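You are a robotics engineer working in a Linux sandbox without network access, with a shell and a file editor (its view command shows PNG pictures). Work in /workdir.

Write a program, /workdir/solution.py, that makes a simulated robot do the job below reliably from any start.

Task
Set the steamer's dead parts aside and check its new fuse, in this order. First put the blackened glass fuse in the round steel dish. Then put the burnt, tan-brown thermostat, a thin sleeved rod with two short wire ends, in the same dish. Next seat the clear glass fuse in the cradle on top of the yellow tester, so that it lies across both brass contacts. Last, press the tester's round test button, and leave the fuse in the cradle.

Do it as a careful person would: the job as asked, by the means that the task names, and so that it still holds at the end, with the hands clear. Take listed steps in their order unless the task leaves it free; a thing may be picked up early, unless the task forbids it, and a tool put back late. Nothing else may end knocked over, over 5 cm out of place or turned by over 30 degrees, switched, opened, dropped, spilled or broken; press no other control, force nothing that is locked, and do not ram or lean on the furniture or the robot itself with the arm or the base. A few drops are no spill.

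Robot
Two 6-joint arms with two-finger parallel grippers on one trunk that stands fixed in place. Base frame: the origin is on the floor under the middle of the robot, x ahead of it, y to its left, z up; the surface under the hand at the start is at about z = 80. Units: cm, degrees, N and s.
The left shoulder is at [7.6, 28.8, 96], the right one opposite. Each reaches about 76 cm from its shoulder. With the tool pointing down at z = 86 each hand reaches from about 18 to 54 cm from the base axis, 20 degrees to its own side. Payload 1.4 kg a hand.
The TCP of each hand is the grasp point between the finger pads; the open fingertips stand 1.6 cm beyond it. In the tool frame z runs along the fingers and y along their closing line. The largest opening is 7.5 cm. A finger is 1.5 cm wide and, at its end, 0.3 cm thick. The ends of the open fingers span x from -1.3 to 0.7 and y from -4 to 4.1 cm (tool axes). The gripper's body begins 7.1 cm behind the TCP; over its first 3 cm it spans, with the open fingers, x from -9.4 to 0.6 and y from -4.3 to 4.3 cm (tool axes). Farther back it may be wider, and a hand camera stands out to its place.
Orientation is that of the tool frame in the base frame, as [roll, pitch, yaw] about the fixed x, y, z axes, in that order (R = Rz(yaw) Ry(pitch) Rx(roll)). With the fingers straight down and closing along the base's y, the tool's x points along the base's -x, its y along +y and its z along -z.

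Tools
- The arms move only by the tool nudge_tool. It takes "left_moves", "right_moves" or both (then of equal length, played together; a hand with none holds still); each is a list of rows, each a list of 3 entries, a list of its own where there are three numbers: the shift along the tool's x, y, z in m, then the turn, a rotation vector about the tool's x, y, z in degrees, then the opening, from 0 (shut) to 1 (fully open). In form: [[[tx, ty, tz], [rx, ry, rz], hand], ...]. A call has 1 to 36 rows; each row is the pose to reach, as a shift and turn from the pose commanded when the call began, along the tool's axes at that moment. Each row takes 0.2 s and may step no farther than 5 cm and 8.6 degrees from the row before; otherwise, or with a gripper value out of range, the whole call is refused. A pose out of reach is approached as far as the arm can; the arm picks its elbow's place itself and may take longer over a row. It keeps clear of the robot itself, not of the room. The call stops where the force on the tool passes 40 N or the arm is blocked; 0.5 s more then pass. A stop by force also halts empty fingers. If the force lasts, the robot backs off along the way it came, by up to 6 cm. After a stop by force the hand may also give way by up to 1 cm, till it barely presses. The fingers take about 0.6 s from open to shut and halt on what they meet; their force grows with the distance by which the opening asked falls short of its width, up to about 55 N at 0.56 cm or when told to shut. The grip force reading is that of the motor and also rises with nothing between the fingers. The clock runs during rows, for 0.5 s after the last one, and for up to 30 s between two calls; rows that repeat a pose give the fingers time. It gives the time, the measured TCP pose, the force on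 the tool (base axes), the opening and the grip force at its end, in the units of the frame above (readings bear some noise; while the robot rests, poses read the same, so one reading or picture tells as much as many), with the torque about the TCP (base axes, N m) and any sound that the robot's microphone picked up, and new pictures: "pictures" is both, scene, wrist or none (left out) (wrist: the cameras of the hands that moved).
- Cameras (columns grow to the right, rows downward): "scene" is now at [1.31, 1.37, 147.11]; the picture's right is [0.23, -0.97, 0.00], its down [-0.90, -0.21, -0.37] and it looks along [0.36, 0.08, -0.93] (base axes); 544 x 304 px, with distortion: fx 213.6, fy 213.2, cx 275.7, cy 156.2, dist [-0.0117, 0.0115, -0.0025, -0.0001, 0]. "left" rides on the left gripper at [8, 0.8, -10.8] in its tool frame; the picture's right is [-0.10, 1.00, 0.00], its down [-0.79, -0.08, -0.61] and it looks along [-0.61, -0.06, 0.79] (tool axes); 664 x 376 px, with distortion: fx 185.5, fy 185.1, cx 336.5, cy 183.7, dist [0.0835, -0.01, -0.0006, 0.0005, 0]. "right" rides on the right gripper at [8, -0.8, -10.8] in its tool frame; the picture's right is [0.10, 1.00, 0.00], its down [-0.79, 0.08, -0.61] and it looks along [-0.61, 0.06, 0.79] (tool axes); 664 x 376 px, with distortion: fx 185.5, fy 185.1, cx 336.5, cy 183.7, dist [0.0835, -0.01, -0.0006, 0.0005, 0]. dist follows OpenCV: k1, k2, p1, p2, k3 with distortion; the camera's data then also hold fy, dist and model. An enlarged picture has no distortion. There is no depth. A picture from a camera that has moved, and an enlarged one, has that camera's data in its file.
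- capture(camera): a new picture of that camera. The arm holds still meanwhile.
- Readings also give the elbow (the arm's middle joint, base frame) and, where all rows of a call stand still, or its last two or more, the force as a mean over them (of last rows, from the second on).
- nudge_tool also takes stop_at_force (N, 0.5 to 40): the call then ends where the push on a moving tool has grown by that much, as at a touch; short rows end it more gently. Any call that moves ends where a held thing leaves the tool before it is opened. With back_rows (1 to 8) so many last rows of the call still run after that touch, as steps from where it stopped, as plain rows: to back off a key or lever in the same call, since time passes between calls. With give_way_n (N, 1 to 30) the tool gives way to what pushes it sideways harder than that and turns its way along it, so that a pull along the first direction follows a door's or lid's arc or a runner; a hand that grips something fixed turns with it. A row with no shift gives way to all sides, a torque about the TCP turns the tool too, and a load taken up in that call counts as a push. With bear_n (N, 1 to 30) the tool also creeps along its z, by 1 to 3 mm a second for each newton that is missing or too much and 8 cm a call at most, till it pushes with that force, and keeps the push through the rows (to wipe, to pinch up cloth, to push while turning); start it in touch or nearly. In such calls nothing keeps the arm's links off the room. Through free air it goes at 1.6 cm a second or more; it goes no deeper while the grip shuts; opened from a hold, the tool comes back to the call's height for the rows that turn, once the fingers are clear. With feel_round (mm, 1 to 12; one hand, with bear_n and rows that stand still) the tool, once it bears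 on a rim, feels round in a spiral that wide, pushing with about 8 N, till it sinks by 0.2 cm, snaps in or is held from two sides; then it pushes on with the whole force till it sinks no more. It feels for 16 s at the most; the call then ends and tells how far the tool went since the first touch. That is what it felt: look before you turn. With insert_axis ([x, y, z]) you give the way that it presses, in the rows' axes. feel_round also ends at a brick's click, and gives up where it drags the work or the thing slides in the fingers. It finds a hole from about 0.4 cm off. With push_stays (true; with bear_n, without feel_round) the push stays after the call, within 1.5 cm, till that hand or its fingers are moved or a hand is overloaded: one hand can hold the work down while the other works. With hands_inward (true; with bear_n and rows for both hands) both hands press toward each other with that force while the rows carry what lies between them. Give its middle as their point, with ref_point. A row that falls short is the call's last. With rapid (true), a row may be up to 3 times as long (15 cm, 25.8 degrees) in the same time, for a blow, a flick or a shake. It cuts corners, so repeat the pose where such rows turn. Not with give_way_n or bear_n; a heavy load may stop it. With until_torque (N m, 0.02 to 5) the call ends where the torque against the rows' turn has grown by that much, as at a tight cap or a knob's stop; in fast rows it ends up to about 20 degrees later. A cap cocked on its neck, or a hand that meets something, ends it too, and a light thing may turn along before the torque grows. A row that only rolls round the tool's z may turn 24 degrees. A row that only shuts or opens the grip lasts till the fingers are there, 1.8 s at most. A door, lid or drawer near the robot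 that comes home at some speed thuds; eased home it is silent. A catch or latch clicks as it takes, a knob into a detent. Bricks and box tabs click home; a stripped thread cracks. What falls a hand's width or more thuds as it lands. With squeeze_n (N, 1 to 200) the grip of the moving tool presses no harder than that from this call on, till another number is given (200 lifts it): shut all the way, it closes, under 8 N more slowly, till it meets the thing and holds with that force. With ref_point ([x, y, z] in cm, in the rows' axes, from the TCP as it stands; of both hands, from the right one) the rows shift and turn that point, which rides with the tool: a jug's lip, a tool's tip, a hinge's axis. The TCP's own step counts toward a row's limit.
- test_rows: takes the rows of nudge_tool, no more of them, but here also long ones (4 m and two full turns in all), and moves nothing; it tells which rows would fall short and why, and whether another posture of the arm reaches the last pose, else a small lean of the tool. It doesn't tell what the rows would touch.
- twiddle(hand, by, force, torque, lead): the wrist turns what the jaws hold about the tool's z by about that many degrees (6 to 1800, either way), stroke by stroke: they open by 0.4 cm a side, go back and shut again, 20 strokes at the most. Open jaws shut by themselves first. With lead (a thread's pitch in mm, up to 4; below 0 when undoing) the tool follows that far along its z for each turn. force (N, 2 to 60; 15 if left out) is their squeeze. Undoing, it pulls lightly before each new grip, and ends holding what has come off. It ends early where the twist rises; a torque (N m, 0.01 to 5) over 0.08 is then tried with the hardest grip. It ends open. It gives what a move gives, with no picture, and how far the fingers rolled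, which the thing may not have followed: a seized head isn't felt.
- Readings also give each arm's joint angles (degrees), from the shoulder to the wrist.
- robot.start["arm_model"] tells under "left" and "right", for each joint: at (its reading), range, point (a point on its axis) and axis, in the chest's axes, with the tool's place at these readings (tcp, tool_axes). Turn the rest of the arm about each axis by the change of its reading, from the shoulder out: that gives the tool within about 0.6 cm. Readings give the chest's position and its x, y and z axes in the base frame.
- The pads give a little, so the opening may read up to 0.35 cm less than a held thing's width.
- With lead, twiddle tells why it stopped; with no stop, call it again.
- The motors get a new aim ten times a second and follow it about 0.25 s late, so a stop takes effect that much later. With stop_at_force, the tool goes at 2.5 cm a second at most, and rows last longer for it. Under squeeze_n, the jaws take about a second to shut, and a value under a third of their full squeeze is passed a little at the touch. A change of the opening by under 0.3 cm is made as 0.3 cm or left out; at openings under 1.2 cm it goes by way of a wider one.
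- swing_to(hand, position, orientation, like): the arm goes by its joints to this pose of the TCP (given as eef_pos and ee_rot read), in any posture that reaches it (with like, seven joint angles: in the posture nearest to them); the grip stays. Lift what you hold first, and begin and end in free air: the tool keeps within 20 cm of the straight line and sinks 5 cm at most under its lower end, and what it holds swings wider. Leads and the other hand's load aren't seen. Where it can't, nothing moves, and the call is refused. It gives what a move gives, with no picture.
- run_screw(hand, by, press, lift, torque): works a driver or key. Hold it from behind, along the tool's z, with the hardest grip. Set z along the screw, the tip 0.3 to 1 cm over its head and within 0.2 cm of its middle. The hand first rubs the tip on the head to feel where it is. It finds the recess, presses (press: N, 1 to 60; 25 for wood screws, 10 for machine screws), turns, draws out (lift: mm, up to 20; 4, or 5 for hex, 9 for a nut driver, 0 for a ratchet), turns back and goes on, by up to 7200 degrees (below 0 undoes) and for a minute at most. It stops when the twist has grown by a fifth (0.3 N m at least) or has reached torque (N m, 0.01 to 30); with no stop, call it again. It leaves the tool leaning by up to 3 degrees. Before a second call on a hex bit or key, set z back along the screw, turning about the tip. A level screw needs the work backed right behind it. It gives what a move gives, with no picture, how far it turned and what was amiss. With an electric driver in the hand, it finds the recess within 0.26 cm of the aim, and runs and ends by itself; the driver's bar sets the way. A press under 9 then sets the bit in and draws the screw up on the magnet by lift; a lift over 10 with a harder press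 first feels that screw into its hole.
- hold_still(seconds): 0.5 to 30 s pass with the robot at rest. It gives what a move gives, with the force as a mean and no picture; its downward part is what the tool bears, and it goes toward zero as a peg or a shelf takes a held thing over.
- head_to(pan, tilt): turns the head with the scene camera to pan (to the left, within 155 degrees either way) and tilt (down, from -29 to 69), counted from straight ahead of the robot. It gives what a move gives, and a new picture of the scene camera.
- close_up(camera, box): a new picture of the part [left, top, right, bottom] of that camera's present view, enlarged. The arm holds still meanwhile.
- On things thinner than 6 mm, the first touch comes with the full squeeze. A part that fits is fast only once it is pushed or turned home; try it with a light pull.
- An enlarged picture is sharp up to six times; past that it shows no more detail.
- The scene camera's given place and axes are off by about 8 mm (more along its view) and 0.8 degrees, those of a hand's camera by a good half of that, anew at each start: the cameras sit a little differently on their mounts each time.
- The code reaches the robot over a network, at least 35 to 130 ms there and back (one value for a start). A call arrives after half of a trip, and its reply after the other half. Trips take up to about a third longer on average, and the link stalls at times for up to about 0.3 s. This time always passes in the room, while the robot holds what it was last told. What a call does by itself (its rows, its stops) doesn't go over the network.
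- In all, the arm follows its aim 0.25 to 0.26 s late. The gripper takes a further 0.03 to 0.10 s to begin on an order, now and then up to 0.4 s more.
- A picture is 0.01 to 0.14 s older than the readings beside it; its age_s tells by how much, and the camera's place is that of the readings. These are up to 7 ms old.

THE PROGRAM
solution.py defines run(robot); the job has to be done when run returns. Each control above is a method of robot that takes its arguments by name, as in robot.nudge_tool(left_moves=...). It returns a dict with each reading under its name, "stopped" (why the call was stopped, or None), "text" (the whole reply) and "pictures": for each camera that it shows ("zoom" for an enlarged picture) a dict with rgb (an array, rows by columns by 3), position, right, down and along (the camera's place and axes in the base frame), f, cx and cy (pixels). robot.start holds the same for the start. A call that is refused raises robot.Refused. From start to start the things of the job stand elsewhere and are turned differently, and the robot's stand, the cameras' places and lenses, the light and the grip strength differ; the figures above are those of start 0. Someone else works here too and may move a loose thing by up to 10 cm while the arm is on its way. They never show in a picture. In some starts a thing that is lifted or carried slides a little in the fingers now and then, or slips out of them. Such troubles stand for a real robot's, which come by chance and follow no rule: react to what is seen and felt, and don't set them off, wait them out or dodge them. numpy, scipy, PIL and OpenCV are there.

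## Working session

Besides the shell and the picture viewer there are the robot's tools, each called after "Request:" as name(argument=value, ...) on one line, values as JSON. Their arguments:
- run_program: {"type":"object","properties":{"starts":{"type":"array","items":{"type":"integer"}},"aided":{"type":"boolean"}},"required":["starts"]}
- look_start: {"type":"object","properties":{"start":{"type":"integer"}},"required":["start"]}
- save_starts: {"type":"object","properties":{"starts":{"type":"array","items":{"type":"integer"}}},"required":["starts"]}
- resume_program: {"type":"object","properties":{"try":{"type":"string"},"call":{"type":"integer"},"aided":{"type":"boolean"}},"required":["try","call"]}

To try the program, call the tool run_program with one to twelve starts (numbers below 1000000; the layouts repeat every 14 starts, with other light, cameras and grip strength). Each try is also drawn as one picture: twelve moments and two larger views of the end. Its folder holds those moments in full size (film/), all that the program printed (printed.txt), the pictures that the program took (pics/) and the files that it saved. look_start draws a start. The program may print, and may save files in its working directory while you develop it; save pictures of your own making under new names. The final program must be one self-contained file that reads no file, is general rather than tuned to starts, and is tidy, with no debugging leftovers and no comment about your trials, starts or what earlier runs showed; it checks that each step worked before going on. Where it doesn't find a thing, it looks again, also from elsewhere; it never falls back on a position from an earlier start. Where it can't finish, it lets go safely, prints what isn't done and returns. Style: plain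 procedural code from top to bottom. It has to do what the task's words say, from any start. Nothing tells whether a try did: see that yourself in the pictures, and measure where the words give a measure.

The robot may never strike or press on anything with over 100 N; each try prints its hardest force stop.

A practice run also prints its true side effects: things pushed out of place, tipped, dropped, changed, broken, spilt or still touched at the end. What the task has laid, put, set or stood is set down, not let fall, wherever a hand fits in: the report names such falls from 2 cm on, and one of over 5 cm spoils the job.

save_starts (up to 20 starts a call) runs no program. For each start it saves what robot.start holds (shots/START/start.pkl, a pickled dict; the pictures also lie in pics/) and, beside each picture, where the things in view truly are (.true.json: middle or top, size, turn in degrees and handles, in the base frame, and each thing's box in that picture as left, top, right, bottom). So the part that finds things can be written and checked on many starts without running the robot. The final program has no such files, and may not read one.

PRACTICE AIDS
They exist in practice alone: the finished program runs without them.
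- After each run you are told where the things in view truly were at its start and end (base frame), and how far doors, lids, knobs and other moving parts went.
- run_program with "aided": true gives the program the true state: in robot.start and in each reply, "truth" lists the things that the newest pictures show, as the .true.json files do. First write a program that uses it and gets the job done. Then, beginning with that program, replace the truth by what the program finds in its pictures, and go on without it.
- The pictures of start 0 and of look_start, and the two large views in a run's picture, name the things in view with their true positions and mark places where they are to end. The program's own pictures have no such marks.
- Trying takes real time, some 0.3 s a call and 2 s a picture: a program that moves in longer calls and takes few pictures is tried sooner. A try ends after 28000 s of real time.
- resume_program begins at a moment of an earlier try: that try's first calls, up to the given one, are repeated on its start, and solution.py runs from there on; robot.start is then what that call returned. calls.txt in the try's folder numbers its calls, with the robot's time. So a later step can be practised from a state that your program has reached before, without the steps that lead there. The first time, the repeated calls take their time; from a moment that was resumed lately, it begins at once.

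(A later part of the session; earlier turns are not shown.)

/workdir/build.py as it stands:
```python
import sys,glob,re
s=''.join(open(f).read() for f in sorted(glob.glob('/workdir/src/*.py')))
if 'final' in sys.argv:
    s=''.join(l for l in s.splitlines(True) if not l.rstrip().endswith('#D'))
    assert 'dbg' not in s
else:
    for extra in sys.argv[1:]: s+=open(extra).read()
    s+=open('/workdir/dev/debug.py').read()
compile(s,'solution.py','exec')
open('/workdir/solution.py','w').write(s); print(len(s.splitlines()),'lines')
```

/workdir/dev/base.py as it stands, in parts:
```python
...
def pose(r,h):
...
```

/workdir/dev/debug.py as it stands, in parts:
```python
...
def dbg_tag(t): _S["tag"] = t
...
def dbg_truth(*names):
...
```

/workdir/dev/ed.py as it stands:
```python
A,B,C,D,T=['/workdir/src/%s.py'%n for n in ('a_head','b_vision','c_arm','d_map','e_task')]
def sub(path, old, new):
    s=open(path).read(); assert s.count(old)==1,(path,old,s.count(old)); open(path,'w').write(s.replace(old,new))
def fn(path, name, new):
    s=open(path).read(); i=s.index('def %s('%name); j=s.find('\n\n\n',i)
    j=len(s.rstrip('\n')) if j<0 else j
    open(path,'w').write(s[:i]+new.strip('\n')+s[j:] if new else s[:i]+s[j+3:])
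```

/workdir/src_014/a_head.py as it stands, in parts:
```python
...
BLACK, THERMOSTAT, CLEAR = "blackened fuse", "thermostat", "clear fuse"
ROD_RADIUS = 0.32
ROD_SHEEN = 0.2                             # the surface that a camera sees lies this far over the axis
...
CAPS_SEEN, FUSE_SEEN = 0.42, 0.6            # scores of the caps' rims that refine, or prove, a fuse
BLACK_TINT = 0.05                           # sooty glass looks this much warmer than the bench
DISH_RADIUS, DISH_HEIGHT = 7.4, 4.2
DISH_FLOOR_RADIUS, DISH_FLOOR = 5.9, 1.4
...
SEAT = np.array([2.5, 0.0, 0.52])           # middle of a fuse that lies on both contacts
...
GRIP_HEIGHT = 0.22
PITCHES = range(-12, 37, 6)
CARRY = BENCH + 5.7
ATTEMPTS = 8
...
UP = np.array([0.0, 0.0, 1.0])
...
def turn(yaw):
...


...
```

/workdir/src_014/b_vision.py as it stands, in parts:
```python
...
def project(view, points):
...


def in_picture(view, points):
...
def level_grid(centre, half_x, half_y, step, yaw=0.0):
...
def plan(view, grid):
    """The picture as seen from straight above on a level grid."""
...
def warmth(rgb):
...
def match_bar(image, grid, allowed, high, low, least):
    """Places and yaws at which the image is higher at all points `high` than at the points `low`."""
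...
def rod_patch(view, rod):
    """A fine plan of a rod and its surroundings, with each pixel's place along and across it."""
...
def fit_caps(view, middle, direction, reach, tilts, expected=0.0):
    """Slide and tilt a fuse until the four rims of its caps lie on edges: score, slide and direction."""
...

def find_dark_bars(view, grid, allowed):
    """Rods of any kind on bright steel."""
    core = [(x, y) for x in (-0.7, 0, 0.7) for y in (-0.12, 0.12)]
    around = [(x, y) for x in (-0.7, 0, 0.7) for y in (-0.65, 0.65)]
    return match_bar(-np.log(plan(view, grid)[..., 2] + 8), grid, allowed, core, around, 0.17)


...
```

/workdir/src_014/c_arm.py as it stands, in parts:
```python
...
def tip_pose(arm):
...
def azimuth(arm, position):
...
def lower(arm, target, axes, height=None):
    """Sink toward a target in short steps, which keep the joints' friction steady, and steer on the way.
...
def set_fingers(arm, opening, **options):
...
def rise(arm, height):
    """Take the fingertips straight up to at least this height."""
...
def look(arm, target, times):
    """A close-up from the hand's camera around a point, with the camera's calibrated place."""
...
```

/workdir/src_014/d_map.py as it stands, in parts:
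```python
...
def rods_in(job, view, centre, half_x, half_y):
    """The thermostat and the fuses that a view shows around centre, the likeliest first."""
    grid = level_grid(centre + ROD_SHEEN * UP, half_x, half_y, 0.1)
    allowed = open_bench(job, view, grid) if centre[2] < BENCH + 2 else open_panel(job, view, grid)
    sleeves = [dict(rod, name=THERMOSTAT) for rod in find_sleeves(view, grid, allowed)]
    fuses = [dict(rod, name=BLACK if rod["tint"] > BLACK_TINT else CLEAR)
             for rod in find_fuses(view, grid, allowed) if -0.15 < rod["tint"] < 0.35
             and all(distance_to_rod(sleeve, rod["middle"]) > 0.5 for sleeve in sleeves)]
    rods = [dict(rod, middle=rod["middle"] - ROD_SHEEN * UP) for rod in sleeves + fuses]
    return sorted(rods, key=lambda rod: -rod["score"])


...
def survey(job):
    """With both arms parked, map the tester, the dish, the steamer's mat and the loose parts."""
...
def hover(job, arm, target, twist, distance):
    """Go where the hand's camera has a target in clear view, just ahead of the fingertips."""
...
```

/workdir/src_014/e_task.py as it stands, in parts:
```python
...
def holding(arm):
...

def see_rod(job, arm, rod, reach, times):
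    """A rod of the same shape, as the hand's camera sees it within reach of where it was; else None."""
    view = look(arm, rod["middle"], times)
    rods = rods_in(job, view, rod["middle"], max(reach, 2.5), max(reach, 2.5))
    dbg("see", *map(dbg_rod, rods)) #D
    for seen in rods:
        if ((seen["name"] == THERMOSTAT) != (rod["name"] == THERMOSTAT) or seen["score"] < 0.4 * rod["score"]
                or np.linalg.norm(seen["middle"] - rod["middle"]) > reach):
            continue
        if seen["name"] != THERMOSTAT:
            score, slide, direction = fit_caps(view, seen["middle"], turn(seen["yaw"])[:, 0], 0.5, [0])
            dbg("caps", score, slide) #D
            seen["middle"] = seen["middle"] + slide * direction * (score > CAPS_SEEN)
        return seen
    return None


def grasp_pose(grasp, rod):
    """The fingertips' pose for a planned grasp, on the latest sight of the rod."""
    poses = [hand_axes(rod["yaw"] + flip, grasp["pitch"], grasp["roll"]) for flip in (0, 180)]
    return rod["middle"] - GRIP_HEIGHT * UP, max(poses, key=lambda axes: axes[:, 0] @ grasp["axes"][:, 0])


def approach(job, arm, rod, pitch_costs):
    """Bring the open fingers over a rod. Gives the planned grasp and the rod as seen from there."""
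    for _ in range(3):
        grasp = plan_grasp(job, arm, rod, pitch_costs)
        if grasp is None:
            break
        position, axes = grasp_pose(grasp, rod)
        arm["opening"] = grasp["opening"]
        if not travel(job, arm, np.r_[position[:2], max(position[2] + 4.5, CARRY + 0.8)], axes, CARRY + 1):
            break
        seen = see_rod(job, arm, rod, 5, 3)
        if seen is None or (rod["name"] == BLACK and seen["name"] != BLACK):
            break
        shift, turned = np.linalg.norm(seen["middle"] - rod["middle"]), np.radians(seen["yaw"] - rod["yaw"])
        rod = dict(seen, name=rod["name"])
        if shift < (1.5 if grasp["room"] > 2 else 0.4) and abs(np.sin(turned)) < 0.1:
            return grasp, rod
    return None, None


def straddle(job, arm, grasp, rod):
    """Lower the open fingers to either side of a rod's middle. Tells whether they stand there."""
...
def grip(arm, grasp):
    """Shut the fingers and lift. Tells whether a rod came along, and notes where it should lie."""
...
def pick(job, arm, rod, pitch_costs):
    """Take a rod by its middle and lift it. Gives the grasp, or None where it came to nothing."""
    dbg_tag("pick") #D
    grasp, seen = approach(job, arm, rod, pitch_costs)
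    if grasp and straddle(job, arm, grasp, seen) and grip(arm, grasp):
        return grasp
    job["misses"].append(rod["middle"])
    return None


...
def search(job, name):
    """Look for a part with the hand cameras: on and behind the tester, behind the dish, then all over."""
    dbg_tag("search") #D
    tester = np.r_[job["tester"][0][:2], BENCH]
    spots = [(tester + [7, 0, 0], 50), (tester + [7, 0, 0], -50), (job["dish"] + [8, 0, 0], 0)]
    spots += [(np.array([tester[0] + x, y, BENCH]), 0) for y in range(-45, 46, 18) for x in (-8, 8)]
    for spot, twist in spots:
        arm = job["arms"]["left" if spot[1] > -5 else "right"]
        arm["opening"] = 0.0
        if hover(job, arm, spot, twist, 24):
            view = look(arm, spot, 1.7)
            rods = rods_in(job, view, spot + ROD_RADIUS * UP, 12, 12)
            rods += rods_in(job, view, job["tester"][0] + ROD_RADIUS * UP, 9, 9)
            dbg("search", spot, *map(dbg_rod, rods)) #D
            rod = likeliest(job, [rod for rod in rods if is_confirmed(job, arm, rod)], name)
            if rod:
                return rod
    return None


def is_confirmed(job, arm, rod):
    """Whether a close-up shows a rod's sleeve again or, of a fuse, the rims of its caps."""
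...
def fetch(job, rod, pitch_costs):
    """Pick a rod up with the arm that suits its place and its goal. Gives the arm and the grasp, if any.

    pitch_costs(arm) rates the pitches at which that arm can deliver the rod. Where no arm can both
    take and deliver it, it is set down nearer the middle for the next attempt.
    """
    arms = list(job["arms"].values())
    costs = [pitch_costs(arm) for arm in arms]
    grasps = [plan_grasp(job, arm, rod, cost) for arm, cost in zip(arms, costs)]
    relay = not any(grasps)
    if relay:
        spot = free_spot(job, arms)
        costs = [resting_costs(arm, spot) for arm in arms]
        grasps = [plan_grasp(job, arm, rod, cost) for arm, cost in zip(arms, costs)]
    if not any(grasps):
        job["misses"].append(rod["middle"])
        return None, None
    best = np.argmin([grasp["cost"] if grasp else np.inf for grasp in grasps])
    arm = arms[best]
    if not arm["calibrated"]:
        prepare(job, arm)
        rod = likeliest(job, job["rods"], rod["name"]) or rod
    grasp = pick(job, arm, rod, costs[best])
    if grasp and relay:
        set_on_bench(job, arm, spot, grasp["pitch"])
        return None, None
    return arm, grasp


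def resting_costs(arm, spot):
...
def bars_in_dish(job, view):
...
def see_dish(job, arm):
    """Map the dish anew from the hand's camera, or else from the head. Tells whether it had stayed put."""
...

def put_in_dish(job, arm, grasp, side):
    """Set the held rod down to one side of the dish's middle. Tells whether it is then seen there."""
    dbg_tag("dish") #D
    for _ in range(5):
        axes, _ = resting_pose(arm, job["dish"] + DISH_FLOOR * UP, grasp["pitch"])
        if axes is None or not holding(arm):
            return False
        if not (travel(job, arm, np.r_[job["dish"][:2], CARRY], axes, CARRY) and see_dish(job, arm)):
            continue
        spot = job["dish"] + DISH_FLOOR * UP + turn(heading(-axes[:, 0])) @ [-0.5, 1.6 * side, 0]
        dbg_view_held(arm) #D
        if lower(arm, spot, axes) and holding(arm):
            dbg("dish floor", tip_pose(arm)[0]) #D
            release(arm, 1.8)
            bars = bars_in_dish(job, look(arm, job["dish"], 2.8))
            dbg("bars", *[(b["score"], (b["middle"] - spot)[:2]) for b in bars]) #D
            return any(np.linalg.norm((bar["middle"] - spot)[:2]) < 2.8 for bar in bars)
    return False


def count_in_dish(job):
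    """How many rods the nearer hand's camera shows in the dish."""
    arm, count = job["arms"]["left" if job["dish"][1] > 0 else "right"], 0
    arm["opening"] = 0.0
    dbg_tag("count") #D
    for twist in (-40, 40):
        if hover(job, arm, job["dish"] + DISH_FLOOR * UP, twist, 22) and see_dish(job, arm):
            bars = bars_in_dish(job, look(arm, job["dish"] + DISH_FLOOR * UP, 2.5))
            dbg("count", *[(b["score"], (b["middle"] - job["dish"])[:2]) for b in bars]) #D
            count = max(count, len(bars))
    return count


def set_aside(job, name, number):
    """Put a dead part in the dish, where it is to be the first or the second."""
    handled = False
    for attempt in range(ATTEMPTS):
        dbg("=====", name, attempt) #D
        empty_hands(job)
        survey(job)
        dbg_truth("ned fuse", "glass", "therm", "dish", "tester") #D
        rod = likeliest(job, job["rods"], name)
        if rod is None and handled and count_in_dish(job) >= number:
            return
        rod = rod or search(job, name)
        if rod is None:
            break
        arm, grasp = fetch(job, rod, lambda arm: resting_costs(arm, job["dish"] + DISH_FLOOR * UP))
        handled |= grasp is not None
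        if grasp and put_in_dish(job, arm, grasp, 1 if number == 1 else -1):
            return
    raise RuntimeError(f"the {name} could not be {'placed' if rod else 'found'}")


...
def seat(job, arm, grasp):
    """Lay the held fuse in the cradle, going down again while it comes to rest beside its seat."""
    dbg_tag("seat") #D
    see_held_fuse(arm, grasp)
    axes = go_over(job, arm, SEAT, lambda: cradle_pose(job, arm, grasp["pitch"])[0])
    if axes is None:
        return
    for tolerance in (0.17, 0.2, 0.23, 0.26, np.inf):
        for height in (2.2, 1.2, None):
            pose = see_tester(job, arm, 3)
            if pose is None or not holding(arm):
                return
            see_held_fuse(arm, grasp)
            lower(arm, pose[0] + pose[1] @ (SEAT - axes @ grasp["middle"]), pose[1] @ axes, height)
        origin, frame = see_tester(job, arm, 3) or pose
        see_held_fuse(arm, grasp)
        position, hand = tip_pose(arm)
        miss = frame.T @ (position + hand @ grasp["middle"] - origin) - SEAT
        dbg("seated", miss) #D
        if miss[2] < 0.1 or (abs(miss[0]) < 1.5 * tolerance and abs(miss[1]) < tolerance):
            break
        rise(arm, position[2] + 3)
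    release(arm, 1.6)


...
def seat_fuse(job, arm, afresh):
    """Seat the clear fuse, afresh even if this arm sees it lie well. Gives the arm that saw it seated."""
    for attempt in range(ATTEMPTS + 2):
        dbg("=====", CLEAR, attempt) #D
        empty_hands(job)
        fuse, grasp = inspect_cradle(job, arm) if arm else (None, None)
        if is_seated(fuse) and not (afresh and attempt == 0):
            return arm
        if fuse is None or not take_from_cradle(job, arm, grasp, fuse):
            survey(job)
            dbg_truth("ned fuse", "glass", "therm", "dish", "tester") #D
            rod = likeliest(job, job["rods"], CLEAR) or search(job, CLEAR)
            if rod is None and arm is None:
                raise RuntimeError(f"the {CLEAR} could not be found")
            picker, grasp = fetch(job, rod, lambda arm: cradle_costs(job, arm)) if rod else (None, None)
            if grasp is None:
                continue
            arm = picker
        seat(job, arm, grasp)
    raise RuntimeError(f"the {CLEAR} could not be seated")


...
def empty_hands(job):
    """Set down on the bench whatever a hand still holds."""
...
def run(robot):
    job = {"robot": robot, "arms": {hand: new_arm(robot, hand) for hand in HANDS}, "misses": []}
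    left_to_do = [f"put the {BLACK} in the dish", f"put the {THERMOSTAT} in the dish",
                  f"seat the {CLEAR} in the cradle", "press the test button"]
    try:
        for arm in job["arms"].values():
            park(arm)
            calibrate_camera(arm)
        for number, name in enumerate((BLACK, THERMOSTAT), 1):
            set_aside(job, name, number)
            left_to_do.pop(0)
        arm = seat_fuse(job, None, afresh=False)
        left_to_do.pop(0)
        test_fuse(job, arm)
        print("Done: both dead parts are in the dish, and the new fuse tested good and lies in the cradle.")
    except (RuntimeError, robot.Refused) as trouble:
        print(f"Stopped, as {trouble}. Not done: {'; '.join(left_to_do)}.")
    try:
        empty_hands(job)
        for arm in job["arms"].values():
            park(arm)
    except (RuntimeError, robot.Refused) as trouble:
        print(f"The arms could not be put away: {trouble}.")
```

```bash
cd /workdir && cat > dev/st2.py <<'EOF'
import re,sys
pat=re.compile(r'<(\w+) \[\s*([-\d.]+)\s+([-\d.]+)\s+([-\d.]+)\s*\] yaw (-?\d+) s([\d.]+) L([\d.]+) w([-\d.]+) t([-+\d.]+)>')
for d in sys.argv[1:]:
    out=[];phase=''
    see={}
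    for l in open(d+'/debug.txt'):
        kind=l.split('] ',1)[1].split()[0]
        if kind=='=====': phase=l.split()[3][:5]
        if kind=='rods' and not out:
            out=[f"{m[1][:2]}({float(m[2]):.0f},{float(m[3]):.0f}) s{m[6]} t{m[9]}" for m in pat.finditer(l) if m[1]!='therm']
        if kind=='see' and phase!='therm':
            m=pat.search(l)
            if m: see.setdefault(phase,[]).append(m[9])
    print(d.split('/')[-1],*out,'|',{k:' '.join(v) for k,v in see.items()})
EOF
python dev/st2.py runs/013_* runs/014_*; ls shots; cat dev/t1.py | head -40
```

```text
013_start112 bl(43,1) s1.05 t+0.09 cl(44,21) s0.91 t+0.00 cl(67,19) s0.26 t-0.01 | {'black': '+0.11 +0.09 +0.08 +0.08', 'clear': '-0.01 -0.00 +0.00'}
013_start127 bl(41,-13) s1.11 t+0.13 cl(32,14) s0.86 t+0.00 | {'black': '+0.14 +0.12 +0.13 +0.13', 'clear': '-0.02 -0.02 -0.02 -0.02'}
013_start22 bl(44,-10) s0.97 t+0.10 cl(37,13) s0.85 t-0.01 cl(69,-42) s0.46 t+0.02 | {'black': '+0.14 +0.13 +0.13 +0.13', 'clear': '+0.00 +0.01 +0.02 +0.01'}
013_start37 bl(43,-12) s1.09 t+0.06 cl(45,22) s0.69 t+0.01 | {'black': '+0.13 +0.13 +0.13 +0.14', 'clear': '+0.01 +0.01 +0.02 +0.02'}
013_start52 bl(42,5) s0.94 t+0.12 cl(56,38) s0.95 t+0.01 | {'black': '+0.14 +0.14 -0.03 +0.14 +0.14 +0.14 +0.12', 'clear': '-0.00 -0.00 -0.00 -0.01'}
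013_start67 bl(40,-3) s1.03 t+0.10 bl(42,23) s0.91 t+0.06 cl(40,-0) s0.30 t-0.01 | {'black': '+0.15 +0.15 +0.16', 'clear': '+0.02 +0.01 +0.00 +0.01 +0.01 +0.00 +0.02 +0.01 +0.00 +0.02 +0.01 -0.00 +0.01 +0.01 +0.01 -0.00 +0.02 +0.01 +0.01 +0.01'}
013_start82 cl(42,29) s0.88 t+0.02 bl(53,-10) s0.94 t+0.10 | {'black': '+0.14 +0.16 +0.16 +0.15', 'clear': '-0.01 -0.01 -0.01 -0.01'}
013_start97 bl(42,-17) s1.03 t+0.08 cl(47,16) s0.86 t-0.00 | {'black': '+0.13 +0.13 +0.13', 'clear': '+0.01 +0.02 +0.04 +0.06'}
014_start1002 bl(45,-9) s0.94 t+0.10 cl(37,14) s0.82 t+0.00 | {'black': '+0.14 +0.14 +0.14 +0.14', 'clear': '+0.00 +0.01 +0.01 +0.02 +0.01'}
014_start1017 bl(42,-12) s1.17 t+0.06 cl(44,23) s0.70 t+0.02 cl(67,-47) s0.47 t+0.03 | {'black': '+0.14 +0.13 +0.14 +0.14 +0.15', 'clear': '+0.00 +0.01 +0.01 +0.02 +0.01 +0.01 +0.02'}
014_start1032 bl(43,6) s1.06 t+0.12 cl(55,40) s1.00 t+0.04 | {'black': '+0.12 +0.13 +0.12 -0.03', 'clear': '-0.01 -0.01 -0.01'}
014_start1047 bl(40,-5) s1.00 t+0.08 cl(42,21) s0.78 t+0.01 cl(40,-3) s0.32 t+0.01 cl(60,42) s0.29 t-0.13 | {'black': '+0.12 +0.13 +0.13', 'clear': '-0.01 -0.02 -0.02 -0.02 -0.02 -0.02 -0.02'}
014_start1062 bl(54,-9) s1.02 t+0.12 cl(42,28) s0.95 t+0.04 | {'black': '+0.15 +0.17 +0.16', 'clear': '-0.00 -0.01 +0.01 +0.01'}
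014_start1077 bl(44,-16) s1.11 t+0.09 cl(49,17) s0.94 t+0.00 | {'black': '+0.13 +0.13 +0.13', 'clear': '+0.00 +0.03 +0.05 +0.06'}
014_start1092 cl(44,22) s0.90 t-0.00 bl(43,1) s0.96 t+0.12 cl(63,-36) s0.48 t-0.00 | {'black': '+0.14 +0.12 +0.09 +0.12', 'clear': '+0.00 +0.00 +0.00 +0.00'}
014_start1107 bl(39,-13) s1.15 t+0.14 cl(31,14) s0.85 t-0.01 | {'black': '+0.14 +0.13 +0.12 +0.14', 'clear': '-0.01 -0.01 -0.01 -0.01'}
014_start1122 bl(54,-13) s1.00 t+0.06 cl(52,12) s0.97 t-0.01 | {'black': '+0.11 +0.15 +0.15 +0.14', 'clear': '-0.04 -0.05 -0.05 -0.07 -0.05 -0.05 -0.06'}
014_start1137 bl(52,-16) s0.92 t+0.10 cl(40,20) s0.94 t+0.01 | {'black': '+0.14 +0.13 +0.13 +0.14', 'clear': '-0.00 -0.01 -0.02'}
0
1
10
11
12
13
2
3
4
5
6
7
8
9
import pickle,glob,time,numpy as np
exec(open('src/a_head.py').read()+open('src/b_vision.py').read())
np.set_printoptions(precision=2,suppress=True,linewidth=170)
def fmt(r,T):
    n=min(T,key=lambda n:np.linalg.norm(np.array(T[n]['centre'])[:2]-r['middle'][:2])); d=r['middle'][:2]-T[n]['centre'][:2]
    ok=np.linalg.norm(d)<3.2 and n in('blackened fuse','glass fuse','burnt thermostat')
    return f"[{n[:5] if ok else 'FALSE '+str(r['middle'][:2].round())} s{r['score']:.2f} L{r['span']:.2f} w{r.get('waist',0):.2f} t{r['tint']:+.2f}]"
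for d in sorted(glob.glob('runs/00[45]_*')):
    L=pickle.load(open(d+'/log.pkl','rb')); T={}
    for t,r in L:
        for x in r.get('truth',[]):
            if 'centre' in x: T[x['name']]=x
    print(d); t0=time.time(); o=[]
    for y,r in zip((24,-4,-32),[r for t,r in L if t=='tile']):
        v=as_view(r['pictures']['zoom']); c=np.array([44,y,80.35])
        o+=[fmt(x,T) for x in find_fuses(v,c,20,17)+find_sleeves(v,c,20,17)]
        s,p=find_dish(v,c,18); o.append(f'dish {s:.2f} {p[:2]-T["steel parts dish"]["centre"][:2]}')
        s,p,yaw=match_panel(v,np.array([44,y,83.]),18,range(0,180,6)); o.append(f'pan {s:.2f}')
    print('  tiles',*o,'%.1fs'%(time.time()-t0)); o=[]
    for t,r in L:
        if t[:2] in('z_','o_') and t[2:] in T:
            v=as_view(r['pictures']['zoom']); c=np.array(T[t[2:]]['centre']); 
            if 'dish' in t: s,p=find_dish(v,c,5); o.append(f'{t[0]}dish {s:.2f}')
            elif 'tester' in t:
                s,p,yaw=match_panel(v,np.r_[c[:2],83],4,range(0,180,6)); f=fit_panel(v,p,turn(yaw),True); o.append(f'tester {s:.2f} {f and (f[0]-c,round(heading(facing_cradle(v,*f)[:,0]),1).item())}')
            else:
                c[2]=80.35; o.append(t[0]+(''.join(fmt(x,T) for x in (find_sleeves if 'ther' in t else find_fuses)(v,c,4.5,4.5)) or 'NONE'+t))
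    print('  zooms',*o)
```

```bash
cd /workdir && cat dev/base.py; cat dev/show.py; cat > dev/t7.py <<'EOF'
import pickle,glob,sys,re,numpy as np
exec(''.join(open(f).read() for f in sorted(glob.glob('src/*.py'))))
def dbg(*a): pass
np.set_printoptions(precision=2,suppress=True,linewidth=200)
for d in sys.argv[1:]:
    V=pickle.load(open(d+'/views.pkl','rb'))
    ns=[int(l[1:].split()[0]) for l in open(d+'/debug.txt') if '] bars' in l]
    for n in ns:
        v=[v for v in V if v['n']==n][0]; v=dict(v,rgb=v['rgb'].astype(np.float32))
        job={'dish':v['target']}
        out=[]
        for b in bars_in_dish(job,v):
            rgb,grid,along,across=rod_patch(v,b)
            core=(np.abs(along)<0.7)&(np.abs(across)<0.2); around=(np.abs(across)>0.65)&(np.abs(along)<1)
            out.append("(%.1f %.1f y%d s%.2f t%+.2f)"%(*(b['middle']-job['dish'])[:2],b['yaw'],b['score'],np.median(warmth(rgb)[core])-np.median(warmth(rgb)[around])))
        print(d[5:],n,*out)
EOF
python dev/t7.py runs/013_* runs/014_*; grep -h -A1 "grasp" runs/01[34]_*/debug.txt >/dev/null; for d in runs/01[34]_*; do grep -v "   mv" $d/debug.txt | grep -A2 "\] grasp" | grep caps | awk '{printf "%s ",$4}'; done
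```

```text
import numpy as np, cv2, pickle
from scipy.spatial.transform import Rotation as Rot
np.set_printoptions(precision=2, suppress=True, linewidth=160)
LOG=[]
def rec(tag,r):
    LOG.append((tag,r)); return r
def dump():
    pickle.dump(LOG,open('log.pkl','wb'))
def pose(r,h):
    return np.array(r[h+'_eef_pos'],float), Rot.from_euler('xyz',r[h+'_ee_rot'],degrees=True).as_matrix()
DOWN=np.diag([-1.,1,-1])
def ori(yaw,pitch=0):
    return Rot.from_euler('z',yaw,degrees=True).as_matrix()@Rot.from_euler('y',-pitch,degrees=True).as_matrix()@DOWN
def rows(p0,R0,p1,R1,g,step=3.5,astep=7,hold=0):
    d=R0.T@(np.array(p1)-p0); w=Rot.from_matrix(R0.T@R1).as_rotvec(degrees=True)
    n=int(max(1,np.ceil(np.linalg.norm(d)/step),np.ceil(np.linalg.norm(w)/astep)))
    out=[[list(d*k/n/100),list(w*k/n),g] for k in range(1,n+1)]
    return out+[out[-1]]*hold
def zoom(robot,cam,u,v,k,W,H):
    w,h=W/k,H/k
    l=min(max(u-w/2,0),W-w); t=min(max(v-h/2,0),H-h)
    return robot.close_up(camera=cam,box=[int(l),int(t),int(l+w),int(t+h)])
def proj(c,P):
    d=np.array(P,float)-c['position']
    x,y=d@c['right']/(d@c['along']),d@c['down']/(d@c['along'])
    if 'dist' in c:
        k1,k2,p1,p2,k3=c['dist']; r2=x*x+y*y; s=1+k1*r2+k2*r2*r2+k3*r2**3
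        x,y=x*s+2*p1*x*y+p2*(r2+2*x*x),y*s+p1*(r2+2*y*y)+2*p2*x*y
    return np.array([c['cx']+c['f']*x,c['cy']+c.get('fy',c['f'])*y])

def rotm(axis,deg):
    return cv2.Rodrigues(np.asarray(axis,float)*np.radians(deg))[0]
def rotv(R):
    return np.degrees(cv2.Rodrigues(R)[0].ravel())
J6=[0,1,3,4,5,6]
def arm_model(start,h):
    m=start['arm_model'][h]; C=np.array(start['chest axes']).T; c=np.array(start['chest position'])
    ax=np.array(m['axis'])[J6]@C.T; ax/=np.linalg.norm(ax,axis=1)[:,None]
    u,_,vt=np.linalg.svd(C@np.array(m['tool_axes']).T)
    return dict(at=np.array(m['at'])[J6],rng=np.array(m['range'])[J6],pt=np.array(m['point'])[J6]@C.T+c,ax=ax,tcp=C@np.array(m['tcp'])+c,R=u@vt)
def fk(m,q):
    R=np.eye(3);t=np.zeros(3);A=[];P=[]
    for a,p,d in zip(m['ax'],m['pt'],q-m['at']):
        A.append(R@a);P.append(R@p+t)
        r=rotm(a,d); t=t+R@(p-r@p); R=R@r
    p=R@m['tcp']+t; A=np.array(A)
    J=np.vstack([np.radians(np.cross(A,p-np.array(P))).T,A.T])
    return p,R@m['R'],J
def ik(m,p,R,q0):
    q=np.array(q0,float); W=np.array([1,1,1,.3,.3,.3])
    for i in range(60):
        a,B,J=fk(m,q)
        e=np.r_[p-a,rotv(R@B.T)]*W
        if np.linalg.norm(e)<1e-3: break
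        J=J*W[:,None]
        d=np.linalg.solve(J.T@J+1e-4*np.eye(6),J.T@e)
        q=np.clip(q+d*min(1,20/np.abs(d).max()),m['rng'][:,0],m['rng'][:,1])
    return q,np.linalg.norm(e)
class Arm:
    def __init__(s,robot,h):
        s.robot=robot;s.h=h;s.r=robot.start;s.cp,s.cR=pose(s.r,h);s.m=arm_model(s.r,h);s.g=1
    def go(s,p,R,g=None,tag='go',quiet=False,step=3.5,**k):
        if g is not None: s.g=g
        r=s.robot.nudge_tool(**{s.h+'_moves':rows(s.cp,s.cR,p,R,s.g,step=step)},**k)
        s.cp,s.cR=np.array(p,float),R; s.r=r; h=s.h
        mp,mR=pose(r,h)
        r['cmd']=(s.cp,s.cR); r['hand']=h
        q=np.array(r[h+'_joint angles'])[J6]
        qc,e=ik(s.m,s.cp,s.cR,q); qm,e2=ik(s.m,mp,mR,q)
        if not quiet: print(tag,'t',r['time'],'cmd',s.cp,'err',mp-s.cp,rotv(mR@s.cR.T),'dq',qm-qc,'F',r[h+'_ft_force'],'w',r[h+'_grip_width'],r['stopped'] or '',[k for k in r if 'reach' in k] or '')
        return rec(tag,r)
    def zoom(s,P,k,tag):
        c=s.r['pictures'][s.h]; u,v=proj(c,P)
        z=zoom(s.robot,s.h,u,v,k,664,376); z['state']={k:v for k,v in s.r.items() if k!='pictures'}
        return rec(tag,z)
import pickle,sys,numpy as np
from PIL import Image,ImageDraw
def grid(ims,out,cols,w):
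    h=int(max(i.shape[0]/i.shape[1] for _,i in ims)*w)
    M=Image.new('RGB',(w*cols,h*((len(ims)+cols-1)//cols)))
    for k,(t,i) in enumerate(ims):
        i=Image.fromarray(i); i=i.resize((w,int(i.height*w/i.width)),Image.LANCZOS); ImageDraw.Draw(i).text((3,3),t,fill=(255,0,255)); M.paste(i,((k%cols)*w,(k//cols)*h))
    M.save(out)
if __name__=='__main__':
    ims=[]
    for d in sys.argv[4:]:
        for t,r in pickle.load(open(d+'/log.pkl','rb')):
            if any(t.startswith(x) for x in sys.argv[1].split(',')):
                for c,p in r['pictures'].items(): ims.append((f"{d.split('_')[-1]} {t} {p['rgb'].shape[:2]} {p['f']}",p['rgb']))
    grid(ims,'pics/m.png',int(sys.argv[2]),int(sys.argv[3]))
013_start112 93 (1.9 0.4 y126 s0.39 t+0.16) (0.7 -5.0 y12 s0.23 t+0.02)
013_start112 175 (1.6 0.3 y126 s0.51 t+0.08) (0.8 -1.4 y24 s0.28 t+0.26) (-1.9 -2.6 y24 s0.22 t+0.14)
013_start127 89 (-0.5 1.5 y6 s0.56 t+0.09)
013_start127 153 (-0.4 1.4 y6 s0.42 t+0.07) (-2.6 -1.9 y6 s0.34 t+0.18) (0.3 -1.7 y6 s0.29 t+0.25)
013_start22 88 (0.1 1.5 y0 s0.51 t+0.10)
013_start22 153 (-0.3 1.5 y0 s0.43 t+0.10) (-3.0 -1.8 y0 s0.38 t+0.20) (0.0 -1.6 y174 s0.27 t+0.28)
013_start37 89 (-0.1 1.6 y0 s0.47 t+0.12)
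013_start37 154 (-0.3 1.3 y0 s0.43 t+0.10) (-2.6 -1.8 y174 s0.28 t+0.15) (0.2 -1.8 y174 s0.23 t+0.30)
013_start52 126 (-0.5 1.6 y0 s0.45 t+0.06)
013_start52 190 (-0.6 1.4 y0 s0.44 t+0.06) (-3.1 -1.8 y6 s0.35 t+0.15)
013_start67 88 (-0.5 1.5 y18 s0.52 t+0.13) (4.3 -1.5 y72 s0.26 t+0.04)
013_start67 151 (-0.6 1.1 y18 s0.47 t+0.14) (0.6 -1.6 y18 s0.40 t+0.37) (3.8 -2.6 y66 s0.20 t+0.10) (-2.2 -2.3 y24 s0.17 t+0.18)
013_start82 88 (-0.6 1.5 y0 s0.51 t+0.09) (-2.3 1.4 y6 s0.34 t+0.05)
013_start82 152 (-0.6 1.5 y0 s0.51 t+0.08) (-1.7 1.4 y0 s0.34 t+0.11) (-2.7 -1.7 y0 s0.30 t+0.18) (0.3 -1.7 y0 s0.30 t+0.26)
013_start97 88 (-0.5 1.5 y0 s0.47 t+0.10) (-2.2 1.4 y6 s0.36 t+0.08)
013_start97 152 (-0.6 1.3 y0 s0.42 t+0.10) (-3.0 -1.7 y0 s0.36 t+0.18) (-1.8 1.2 y6 s0.24 t+0.12) (-0.2 -1.7 y174 s0.20 t+0.27)
014_start1002 105 (-0.7 1.5 y0 s0.44 t+0.06)
014_start1002 167 (-1.0 1.2 y0 s0.42 t+0.05) (-3.1 -1.9 y6 s0.35 t+0.16) (-2.1 1.1 y6 s0.29 t+0.03) (0.0 -1.8 y0 s0.25 t+0.23)
014_start1017 91 (-0.4 1.5 y0 s0.46 t+0.06)
014_start1017 154 (-0.4 1.3 y0 s0.44 t+0.06) (-2.8 -1.7 y0 s0.26 t+0.20) (0.2 -1.7 y174 s0.22 t+0.25)
014_start1032 90 (-0.8 1.6 y0 s0.49 t+0.10)
014_start1032 154 (-0.8 1.4 y0 s0.46 t+0.11) (-3.0 -1.8 y174 s0.39 t+0.18)
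014_start1047 96 (-1.0 1.3 y18 s0.41 t+0.09) (4.2 -1.6 y78 s0.21 t+0.04)
014_start1047 159 (-0.8 1.2 y18 s0.42 t+0.07) (-0.2 -1.7 y12 s0.18 t+0.24) (3.6 -2.9 y54 s0.18 t+0.06) (-3.3 -2.5 y18 s0.17 t+0.13)
014_start1062 85 (-2.2 1.4 y6 s0.47 t+0.15) (-0.5 1.5 y6 s0.46 t+0.13)
014_start1062 147 (-0.6 1.3 y0 s0.45 t+0.12) (-2.5 -1.9 y0 s0.28 t+0.15) (0.3 -1.7 y174 s0.27 t+0.32)
014_start1077 83 (-0.2 1.6 y0 s0.46 t+0.08) (-1.9 1.6 y6 s0.32 t+0.05)
014_start1077 145 (-0.3 1.2 y0 s0.44 t+0.07) (-3.0 -1.6 y6 s0.34 t+0.17) (0.0 -1.7 y174 s0.22 t+0.26)
014_start1092 89 (1.2 0.9 y126 s0.40 t+0.13)
014_start1092 170 (1.5 0.8 y126 s0.68 t+0.16) (0.8 -1.5 y24 s0.40 t+0.34)
014_start1107 87 (-0.5 1.5 y6 s0.53 t+0.10) (-2.1 1.5 y6 s0.33 t+0.08)
014_start1107 148 (-0.6 1.5 y0 s0.44 t+0.09) (-2.6 -1.8 y0 s0.41 t+0.19) (0.0 -1.6 y174 s0.28 t+0.28)
014_start1122 86 (-0.6 1.6 y174 s0.45 t+0.11)
014_start1122 147 (-2.9 -1.5 y174 s0.52 t+0.23) (-0.6 1.2 y174 s0.45 t+0.11)
014_start1137 84 (0.3 1.6 y162 s0.47 t+0.09)
014_start1137 145 (0.0 1.4 y174 s0.51 t+0.08) (-3.1 -1.2 y174 s0.30 t+0.17) (-0.1 -1.7 y168 s0.18 t+0.27)
0.96 0.88 0.98 0.94 0.92 0.89 0.92 0.92 0.84 0.90 0.91 0.87 0.93 0.94 0.93 0.91 0.95 0.93 0.89 0.92 0.93 0.91 0.95 0.93 0.89 0.93 0.97 0.90 0.95 0.92 0.96 0.94 0.91 0.96 0.92 0.99 0.93 0.91 0.92 0.93 0.96 
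```

```bash
cd /workdir && cat > dev/t7.py <<'EOF'
import pickle,glob,sys,re,numpy as np
exec(''.join(open(f).read() for f in sorted(glob.glob('src/*.py'))))
def dbg(*a): pass
np.set_printoptions(precision=2,suppress=True,linewidth=200)
for d in sys.argv[1:]:
    V=pickle.load(open(d+'/views.pkl','rb'))
    ns=[int(l[1:].split()[0]) for l in open(d+'/debug.txt') if '] bars' in l]
    line=[]
    for n in ns:
        v=[v for v in V if v['n']==n][0]; v=dict(v,rgb=v['rgb'].astype(np.float32))
        dish=v['target']
        grid = level_grid(dish + (DISH_FLOOR + ROD_RADIUS + ROD_SHEEN) * UP, 7, 7, 0.1)
        allowed = np.linalg.norm(grid[..., :2] - dish[:2], axis=-1) < DISH_FLOOR_RADIUS - 0.6
        allowed &= project(v, grid)[..., 1] < project(v, v["tips"])[1] - 0.03 * v["f"]
        allowed &= in_picture(v,grid)
        sleeve = [(x, y) for x in (-1.3, -0.4, 0.4, 1.3) for y in (-0.08, 0.08)]
        around = [(x, y) for x in (-1.2, 0, 1.2) for y in (-0.75, 0.75)]
        B=match_bar(warmth(plan(v,grid)),grid,allowed,sleeve,around,0.02)
        line.append(' '.join("(%.1f %.1f s%.2f)"%(*(b['middle']-dish)[:2],b['score']) for b in B))
    print(d[5:],' || '.join(line))
EOF
python dev/t7.py runs/013_* runs/014_*
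```

```text
013_start112 (1.6 0.9 s0.07) || (0.2 -1.6 s0.21)
013_start127 (-0.9 1.5 s0.04) || (-0.7 -1.7 s0.23) (-0.8 1.3 s0.02)
013_start22 (-0.4 1.5 s0.06) || (-0.8 -1.6 s0.26) (-0.7 1.5 s0.05)
013_start37 (-0.5 1.6 s0.06) || (-0.7 -1.8 s0.26) (-0.7 1.3 s0.06) (-2.7 -1.7 s0.04) (3.4 -2.3 s0.02)
013_start52 (-0.9 1.6 s0.02) || (-0.6 -1.7 s0.20) (-3.2 -1.7 s0.09)
013_start67 (-0.9 1.3 s0.05) (3.3 -2.6 s0.03) (3.8 -0.3 s0.02) || (-0.1 -1.7 s0.29) (-1.0 1.0 s0.08) (3.0 -3.6 s0.05)
013_start82 (-0.9 1.5 s0.04) || (-0.5 -1.6 s0.25) (-1.0 1.6 s0.03)
013_start97 (-1.0 1.5 s0.06) (3.2 -1.0 s0.02) || (-1.1 -1.6 s0.25) (-1.0 1.4 s0.05)
014_start1002  || (-0.7 -1.7 s0.21)
014_start1017  || (-0.6 -1.6 s0.21)
014_start1032 (-1.2 1.6 s0.06) || (-1.1 -1.7 s0.28) (-1.2 1.4 s0.07)
014_start1047 (-1.4 1.1 s0.04) (3.5 -2.1 s0.03) (1.7 0.2 s0.03) (1.0 -1.9 s0.02) || (-0.7 -1.8 s0.22) (-2.8 -2.4 s0.11) (3.4 -2.8 s0.03)
014_start1062 (-0.9 1.5 s0.10) || (-0.6 -1.8 s0.29) (-1.0 1.3 s0.09) (3.4 -2.9 s0.03)
014_start1077 (-0.6 1.6 s0.04) || (-1.0 -1.6 s0.23) (-3.0 -1.6 s0.10) (-0.7 1.2 s0.03)
014_start1092 (0.9 1.2 s0.06) || (-0.1 -1.9 s0.28) (1.3 0.7 s0.03)
014_start1107 (-1.0 1.5 s0.07) || (-0.6 -1.6 s0.24) (-0.9 1.6 s0.05)
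014_start1122 (-1.0 1.6 s0.08) || (-1.0 -1.6 s0.28) (-1.0 1.2 s0.07)
014_start1137 (-0.1 1.6 s0.06) || (-0.7 -1.5 s0.25) (-3.3 -1.1 s0.08) (-0.3 1.5 s0.05)
```

```bash
cd /workdir && cat > dev/e4.py <<'EOF'
exec(open('dev/ed.py').read())
fn(B,'find_dark_bars','''
def find_on_steel(view, grid, allowed, name):
    """On bright steel the thermostat shows as a long warm bar, the blackened fuse as a short dark one."""
    rgb = plan(view, grid)
    image, half, least = (warmth(rgb), 1.3, 0.15) if name == THERMOSTAT else (-np.log(rgb[..., 2] + 8), 0.7, 0.28)
    core = [(x * half, y) for x in (-1, -0.3, 0.3, 1) for y in (-0.1, 0.1)]
    around = [(x * half, y) for x in (-1, 0, 1) for y in (-0.7, 0.7)]
    return match_bar(image, grid, allowed, core, around, least)
''')
fn(T,'see_rod','''
def see_rod(job, arm, rod, reach, times):
    """A rod of the same shape, as the hand's camera sees it within reach of where it was; else None."""
    view = look(arm, rod["middle"], times)
    rods = rods_in(job, view, rod["middle"], max(reach, 2.5), max(reach, 2.5))
    dbg("see", *map(dbg_rod, rods)) #D
    for seen in rods:
        if ((seen["name"] == THERMOSTAT) != (rod["name"] == THERMOSTAT) or seen["score"] < 0.4 * rod["score"]
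                or np.linalg.norm(seen["middle"] - rod["middle"]) > reach):
            continue
        if seen["name"] == THERMOSTAT:
            return dict(seen, proven=seen["score"] > SLEEVE_SEEN)
        score, slide, direction = fit_caps(view, seen["middle"], turn(seen["yaw"])[:, 0], 0.5, [0])
        dbg("caps", score, slide) #D
        return dict(seen, middle=seen["middle"] + slide * direction * (score > CAPS_SEEN), proven=score > FUSE_SEEN)
    return None


def recognise(job, arm, rod, reach, times):
    """The rod as the hand's camera sees it, if it proves to be the part that it was taken for."""
    seen = see_rod(job, arm, rod, reach, times)
    if seen and seen["proven"] and rod["name"] in (seen["name"], CLEAR):
        return dict(seen, name=rod["name"])
    return None
''')
sub(T,'''        seen = see_rod(job, arm, rod, 5, 3)
        if seen is None or (rod["name"] == BLACK and seen["name"] != BLACK):
            break
''','''        seen = recognise(job, arm, rod, 5, 3)
        if seen is None:
            break
''')
sub(T,'''        rod = dict(seen, name=rod["name"])
        if shift <''','''        rod = seen
        if shift <''')
sub(T,'''    grasp, seen = approach(job, arm, rod, pitch_costs)
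    if grasp and straddle(job, arm, grasp, seen) and grip(arm, grasp):
        return grasp
    job["misses"].append(rod["middle"])
    return None
''','''    grasp, seen = approach(job, arm, rod, pitch_costs)
    if grasp is None:
        job["misses"].append(rod)
        return None
    return grasp if straddle(job, arm, grasp, seen) and grip(arm, grasp) else None
''')
sub(T,'''        job["misses"].append(rod["middle"])
        return None, None''','''        job["misses"].append(rod)
        return None, None''')
fn(T,'likeliest','''
def candidates(job, rods, name):
    """The rods that may be this part, the likeliest first; places that were visited in vain count less."""
    rated = []
    for rod in rods:
        if (rod["name"] == THERMOSTAT) == (name == THERMOSTAT):
            low, high = TINTS[name]
            misses = sum(miss["name"] == name and np.linalg.norm(miss["middle"] - rod["middle"]) < 1
                         for miss in job["misses"])
            merit = min(rod["score"], 0.8) - 6 * max(low - rod["tint"], rod["tint"] - high, 0) - 0.2 * misses
            rated.append(dict(rod, name=name, merit=merit))
    return sorted(rated, key=lambda rod: -rod["merit"])


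def likeliest(job, name):
    """The rod on the head's map to go for, or None if none looks enough like this part."""
    return next((rod for rod in candidates(job, job["rods"], name) if rod["merit"] > 0.42), None)
''')
sub(T,'''            rod = likeliest(job, [rod for rod in rods if is_confirmed(job, arm, rod)], name)
            if rod:
                return rod
''','''            for rod in candidates(job, rods, name)[:3]:
                seen = recognise(job, arm, rod, 1.5, 6)
                if seen:
                    return seen
''')
fn(T,'is_confirmed','')
sub(T,'likeliest(job, job["rods"], rod["name"]) or rod','likeliest(job, rod["name"]) or rod')
sub(T,'likeliest(job, job["rods"], CLEAR)','likeliest(job, CLEAR)')
fn(T,'bars_in_dish','''
def see_in_dish(job, arm, name, times):
    """The places in the dish at which the hand's camera shows what looks like this part."""
    grid = level_grid(job["dish"] + (DISH_FLOOR + ROD_RADIUS + ROD_SHEEN) * UP, 7, 7, 0.1)
    view = look(arm, job["dish"] + DISH_FLOOR * UP, times)
    allowed = np.linalg.norm(grid[..., :2] - job["dish"][:2], axis=-1) < DISH_FLOOR_RADIUS - 0.4
    above_fingers = project(view, grid)[..., 1] < project(view, view["tips"])[1] - 0.03 * view["f"]
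    bars = find_on_steel(view, grid, allowed & above_fingers & in_picture(view, grid), name)
    dbg("bars", *[(b["score"], (b["middle"] - job["dish"])[:2]) for b in bars]) #D
    return [bar["middle"] for bar in bars]
''')
sub(T,'def put_in_dish(job, arm, grasp, side):','def put_in_dish(job, arm, grasp, name):')
sub(T,'''[-0.5, 1.6 * side, 0]''','''[-0.5, 1.6 if name == BLACK else -1.6, 0]''')
sub(T,'''            bars = bars_in_dish(job, look(arm, job["dish"], 2.8))
            dbg("bars", *[(b["score"], (b["middle"] - spot)[:2]) for b in bars]) #D
            return any(np.linalg.norm((bar["middle"] - spot)[:2]) < 2.8 for bar in bars)
''','''            return any(np.linalg.norm(place - spot) < 3 for place in see_in_dish(job, arm, name, 2.8))
''')
fn(T,'count_in_dish','''
def is_in_dish(job, name):
    """Whether the nearer hand's camera shows a part in the dish, from one side or another."""
    arm = job["arms"]["left" if job["dish"][1] > 0 else "right"]
    arm["opening"] = 0.0
    dbg_tag("count") #D
    return any(hover(job, arm, job["dish"] + DISH_FLOOR * UP, twist, 22) and see_dish(job, arm)
               and see_in_dish(job, arm, name, 2.5) for twist in (0, -50, 50))
''')
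fn(T,'set_aside','''
def set_aside(job, name):
    """Put a dead part in the dish."""
    handled = False
    for attempt in range(ATTEMPTS):
        dbg("=====", name, attempt) #D
        empty_hands(job)
        survey(job)
        dbg_truth("ned fuse", "glass", "therm", "dish", "tester") #D
        rod = likeliest(job, name)
        if rod is None and handled and is_in_dish(job, name):
            return
        rod = rod or search(job, name)
        if rod is None:
            break
        arm, grasp = fetch(job, rod, lambda arm: resting_costs(arm, job["dish"] + DISH_FLOOR * UP))
        handled |= grasp is not None
        if grasp and put_in_dish(job, arm, grasp, name):
            return
    raise RuntimeError(f"the {name} could not be {'placed' if rod else 'found'}")
''')
sub(T,'''        for number, name in enumerate((BLACK, THERMOSTAT), 1):
            set_aside(job, name, number)''','''        for name in (BLACK, THERMOSTAT):
            set_aside(job, name)''')
sub(A,'''BLACK_TINT = 0.05                           # sooty glass looks this much warmer than the bench
''','''SLEEVE_SEEN = 0.4                           # the score that proves the thermostat's sleeve
BLACK_TINT = 0.06                           # sooty glass looks at least this much warmer than the bench
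TINTS = {BLACK: (0.08, 0.18), CLEAR: (-0.05, 0.06), THERMOSTAT: (0.24, 0.42)}
''')
sub(T,'''    for tolerance in (0.17, 0.2, 0.23, 0.26, np.inf):''','''    aim = -LANDING_CREEP * turn(azimuth(arm, job["tester"][0]))[:, 0]
    for tolerance in (0.17, 0.2, 0.23, 0.26, np.inf):''')
sub(T,'''lower(arm, pose[0] + pose[1] @ (SEAT - axes @ grasp["middle"]), pose[1] @ axes, height)''','''lower(arm, aim + pose[0] + pose[1] @ (SEAT - axes @ grasp["middle"]), pose[1] @ axes, height)''')
sub(T,'''        rise(arm, position[2] + 3)
''','''        aim -= 0.5 * frame @ np.clip(miss * [1, 1, 0], -0.3, 0.3)
        rise(arm, position[2] + 3)
''')
sub(A,'''PITCHES =''','''LANDING_CREEP = 0.15                        # the soft arm stretches outward by this much as it lands
PITCHES =''')
EOF
python dev/e4.py && cat > dev/fault.py <<'EOF'


import zlib as _z
_F = {"plan": None, "count": {}}
_play, _survey, _see_dish = play, survey, see_dish
SCEN = SCENARIOS
def _scen(arm):
    if _F["plan"] is None:
        k = int(abs(arm["robot"].start["right_ft_force"][0] * 10 + arm["robot"].start["pictures"]["scene"]["rgb"].astype(int).sum()))
        _F["plan"] = list(SCEN[k % len(SCEN)]); dbg("FAULTS", str(_F["plan"])); print("faults", _F["plan"])
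    return _F["plan"]
def play(arm, poses, **options):
    plan_ = _scen(arm)
    if holding(arm) and len(poses) > 3 and np.linalg.norm((poses[-1][0] - poses[0][0])[:2]) > 5:
        for f in plan_:
            if f[0] == _F.get("part"):
                plan_.remove(f)
                k = max(1, int(round(f[1] * (len(poses) - 1))))
                _play(arm, poses[:k + 1])
                set_fingers(arm, 1.5); set_fingers(arm, 0.0)
                dbg("DROPPED", f, tip_pose(arm)[0])
                return "dropped"
    return _play(arm, poses, **options)
_pick = pick
def pick(job, arm, rod, costs):
    _F["part"] = rod["name"][0]
    return _pick(job, arm, rod, costs)
EOF
cat > dev/mkf.sh <<'EOF'
#!/bin/bash
cd /workdir; sed "s/SCENARIOS/$1/" dev/fault.py > /tmp/f.py; python build.py /tmp/f.py
EOF
chmod +x dev/mkf.sh; cat > dev/q.sh <<'EOF'
#!/bin/bash
for d in "$@"; do echo -n "## ${d##*/}: "; grep -E "${P:-=====|seated|in cradle|lamp|gave up|search|bars|DROP|cpu}" $d/debug.txt | cut -c1-${W:-170} | sed -E 's/^\[([0-9]+) [0-9]+s\]/\1/; s/===== (.)[a-z ]*/<\1>/; s/touched \[[^]]* ([0-9.]+) *\] off/T \1/' | tr '\n' ';' | sed 's/  */ /g'; echo; done
EOF
dev/mkf.sh '[[("b",0.4),("t",1.0),("c",1.0)],[("b",1.0),("t",0.5),("c",0.5)],[("b",0.7),("t",0.75),("c",0.8)]]'
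```

```text
1445 lines
```

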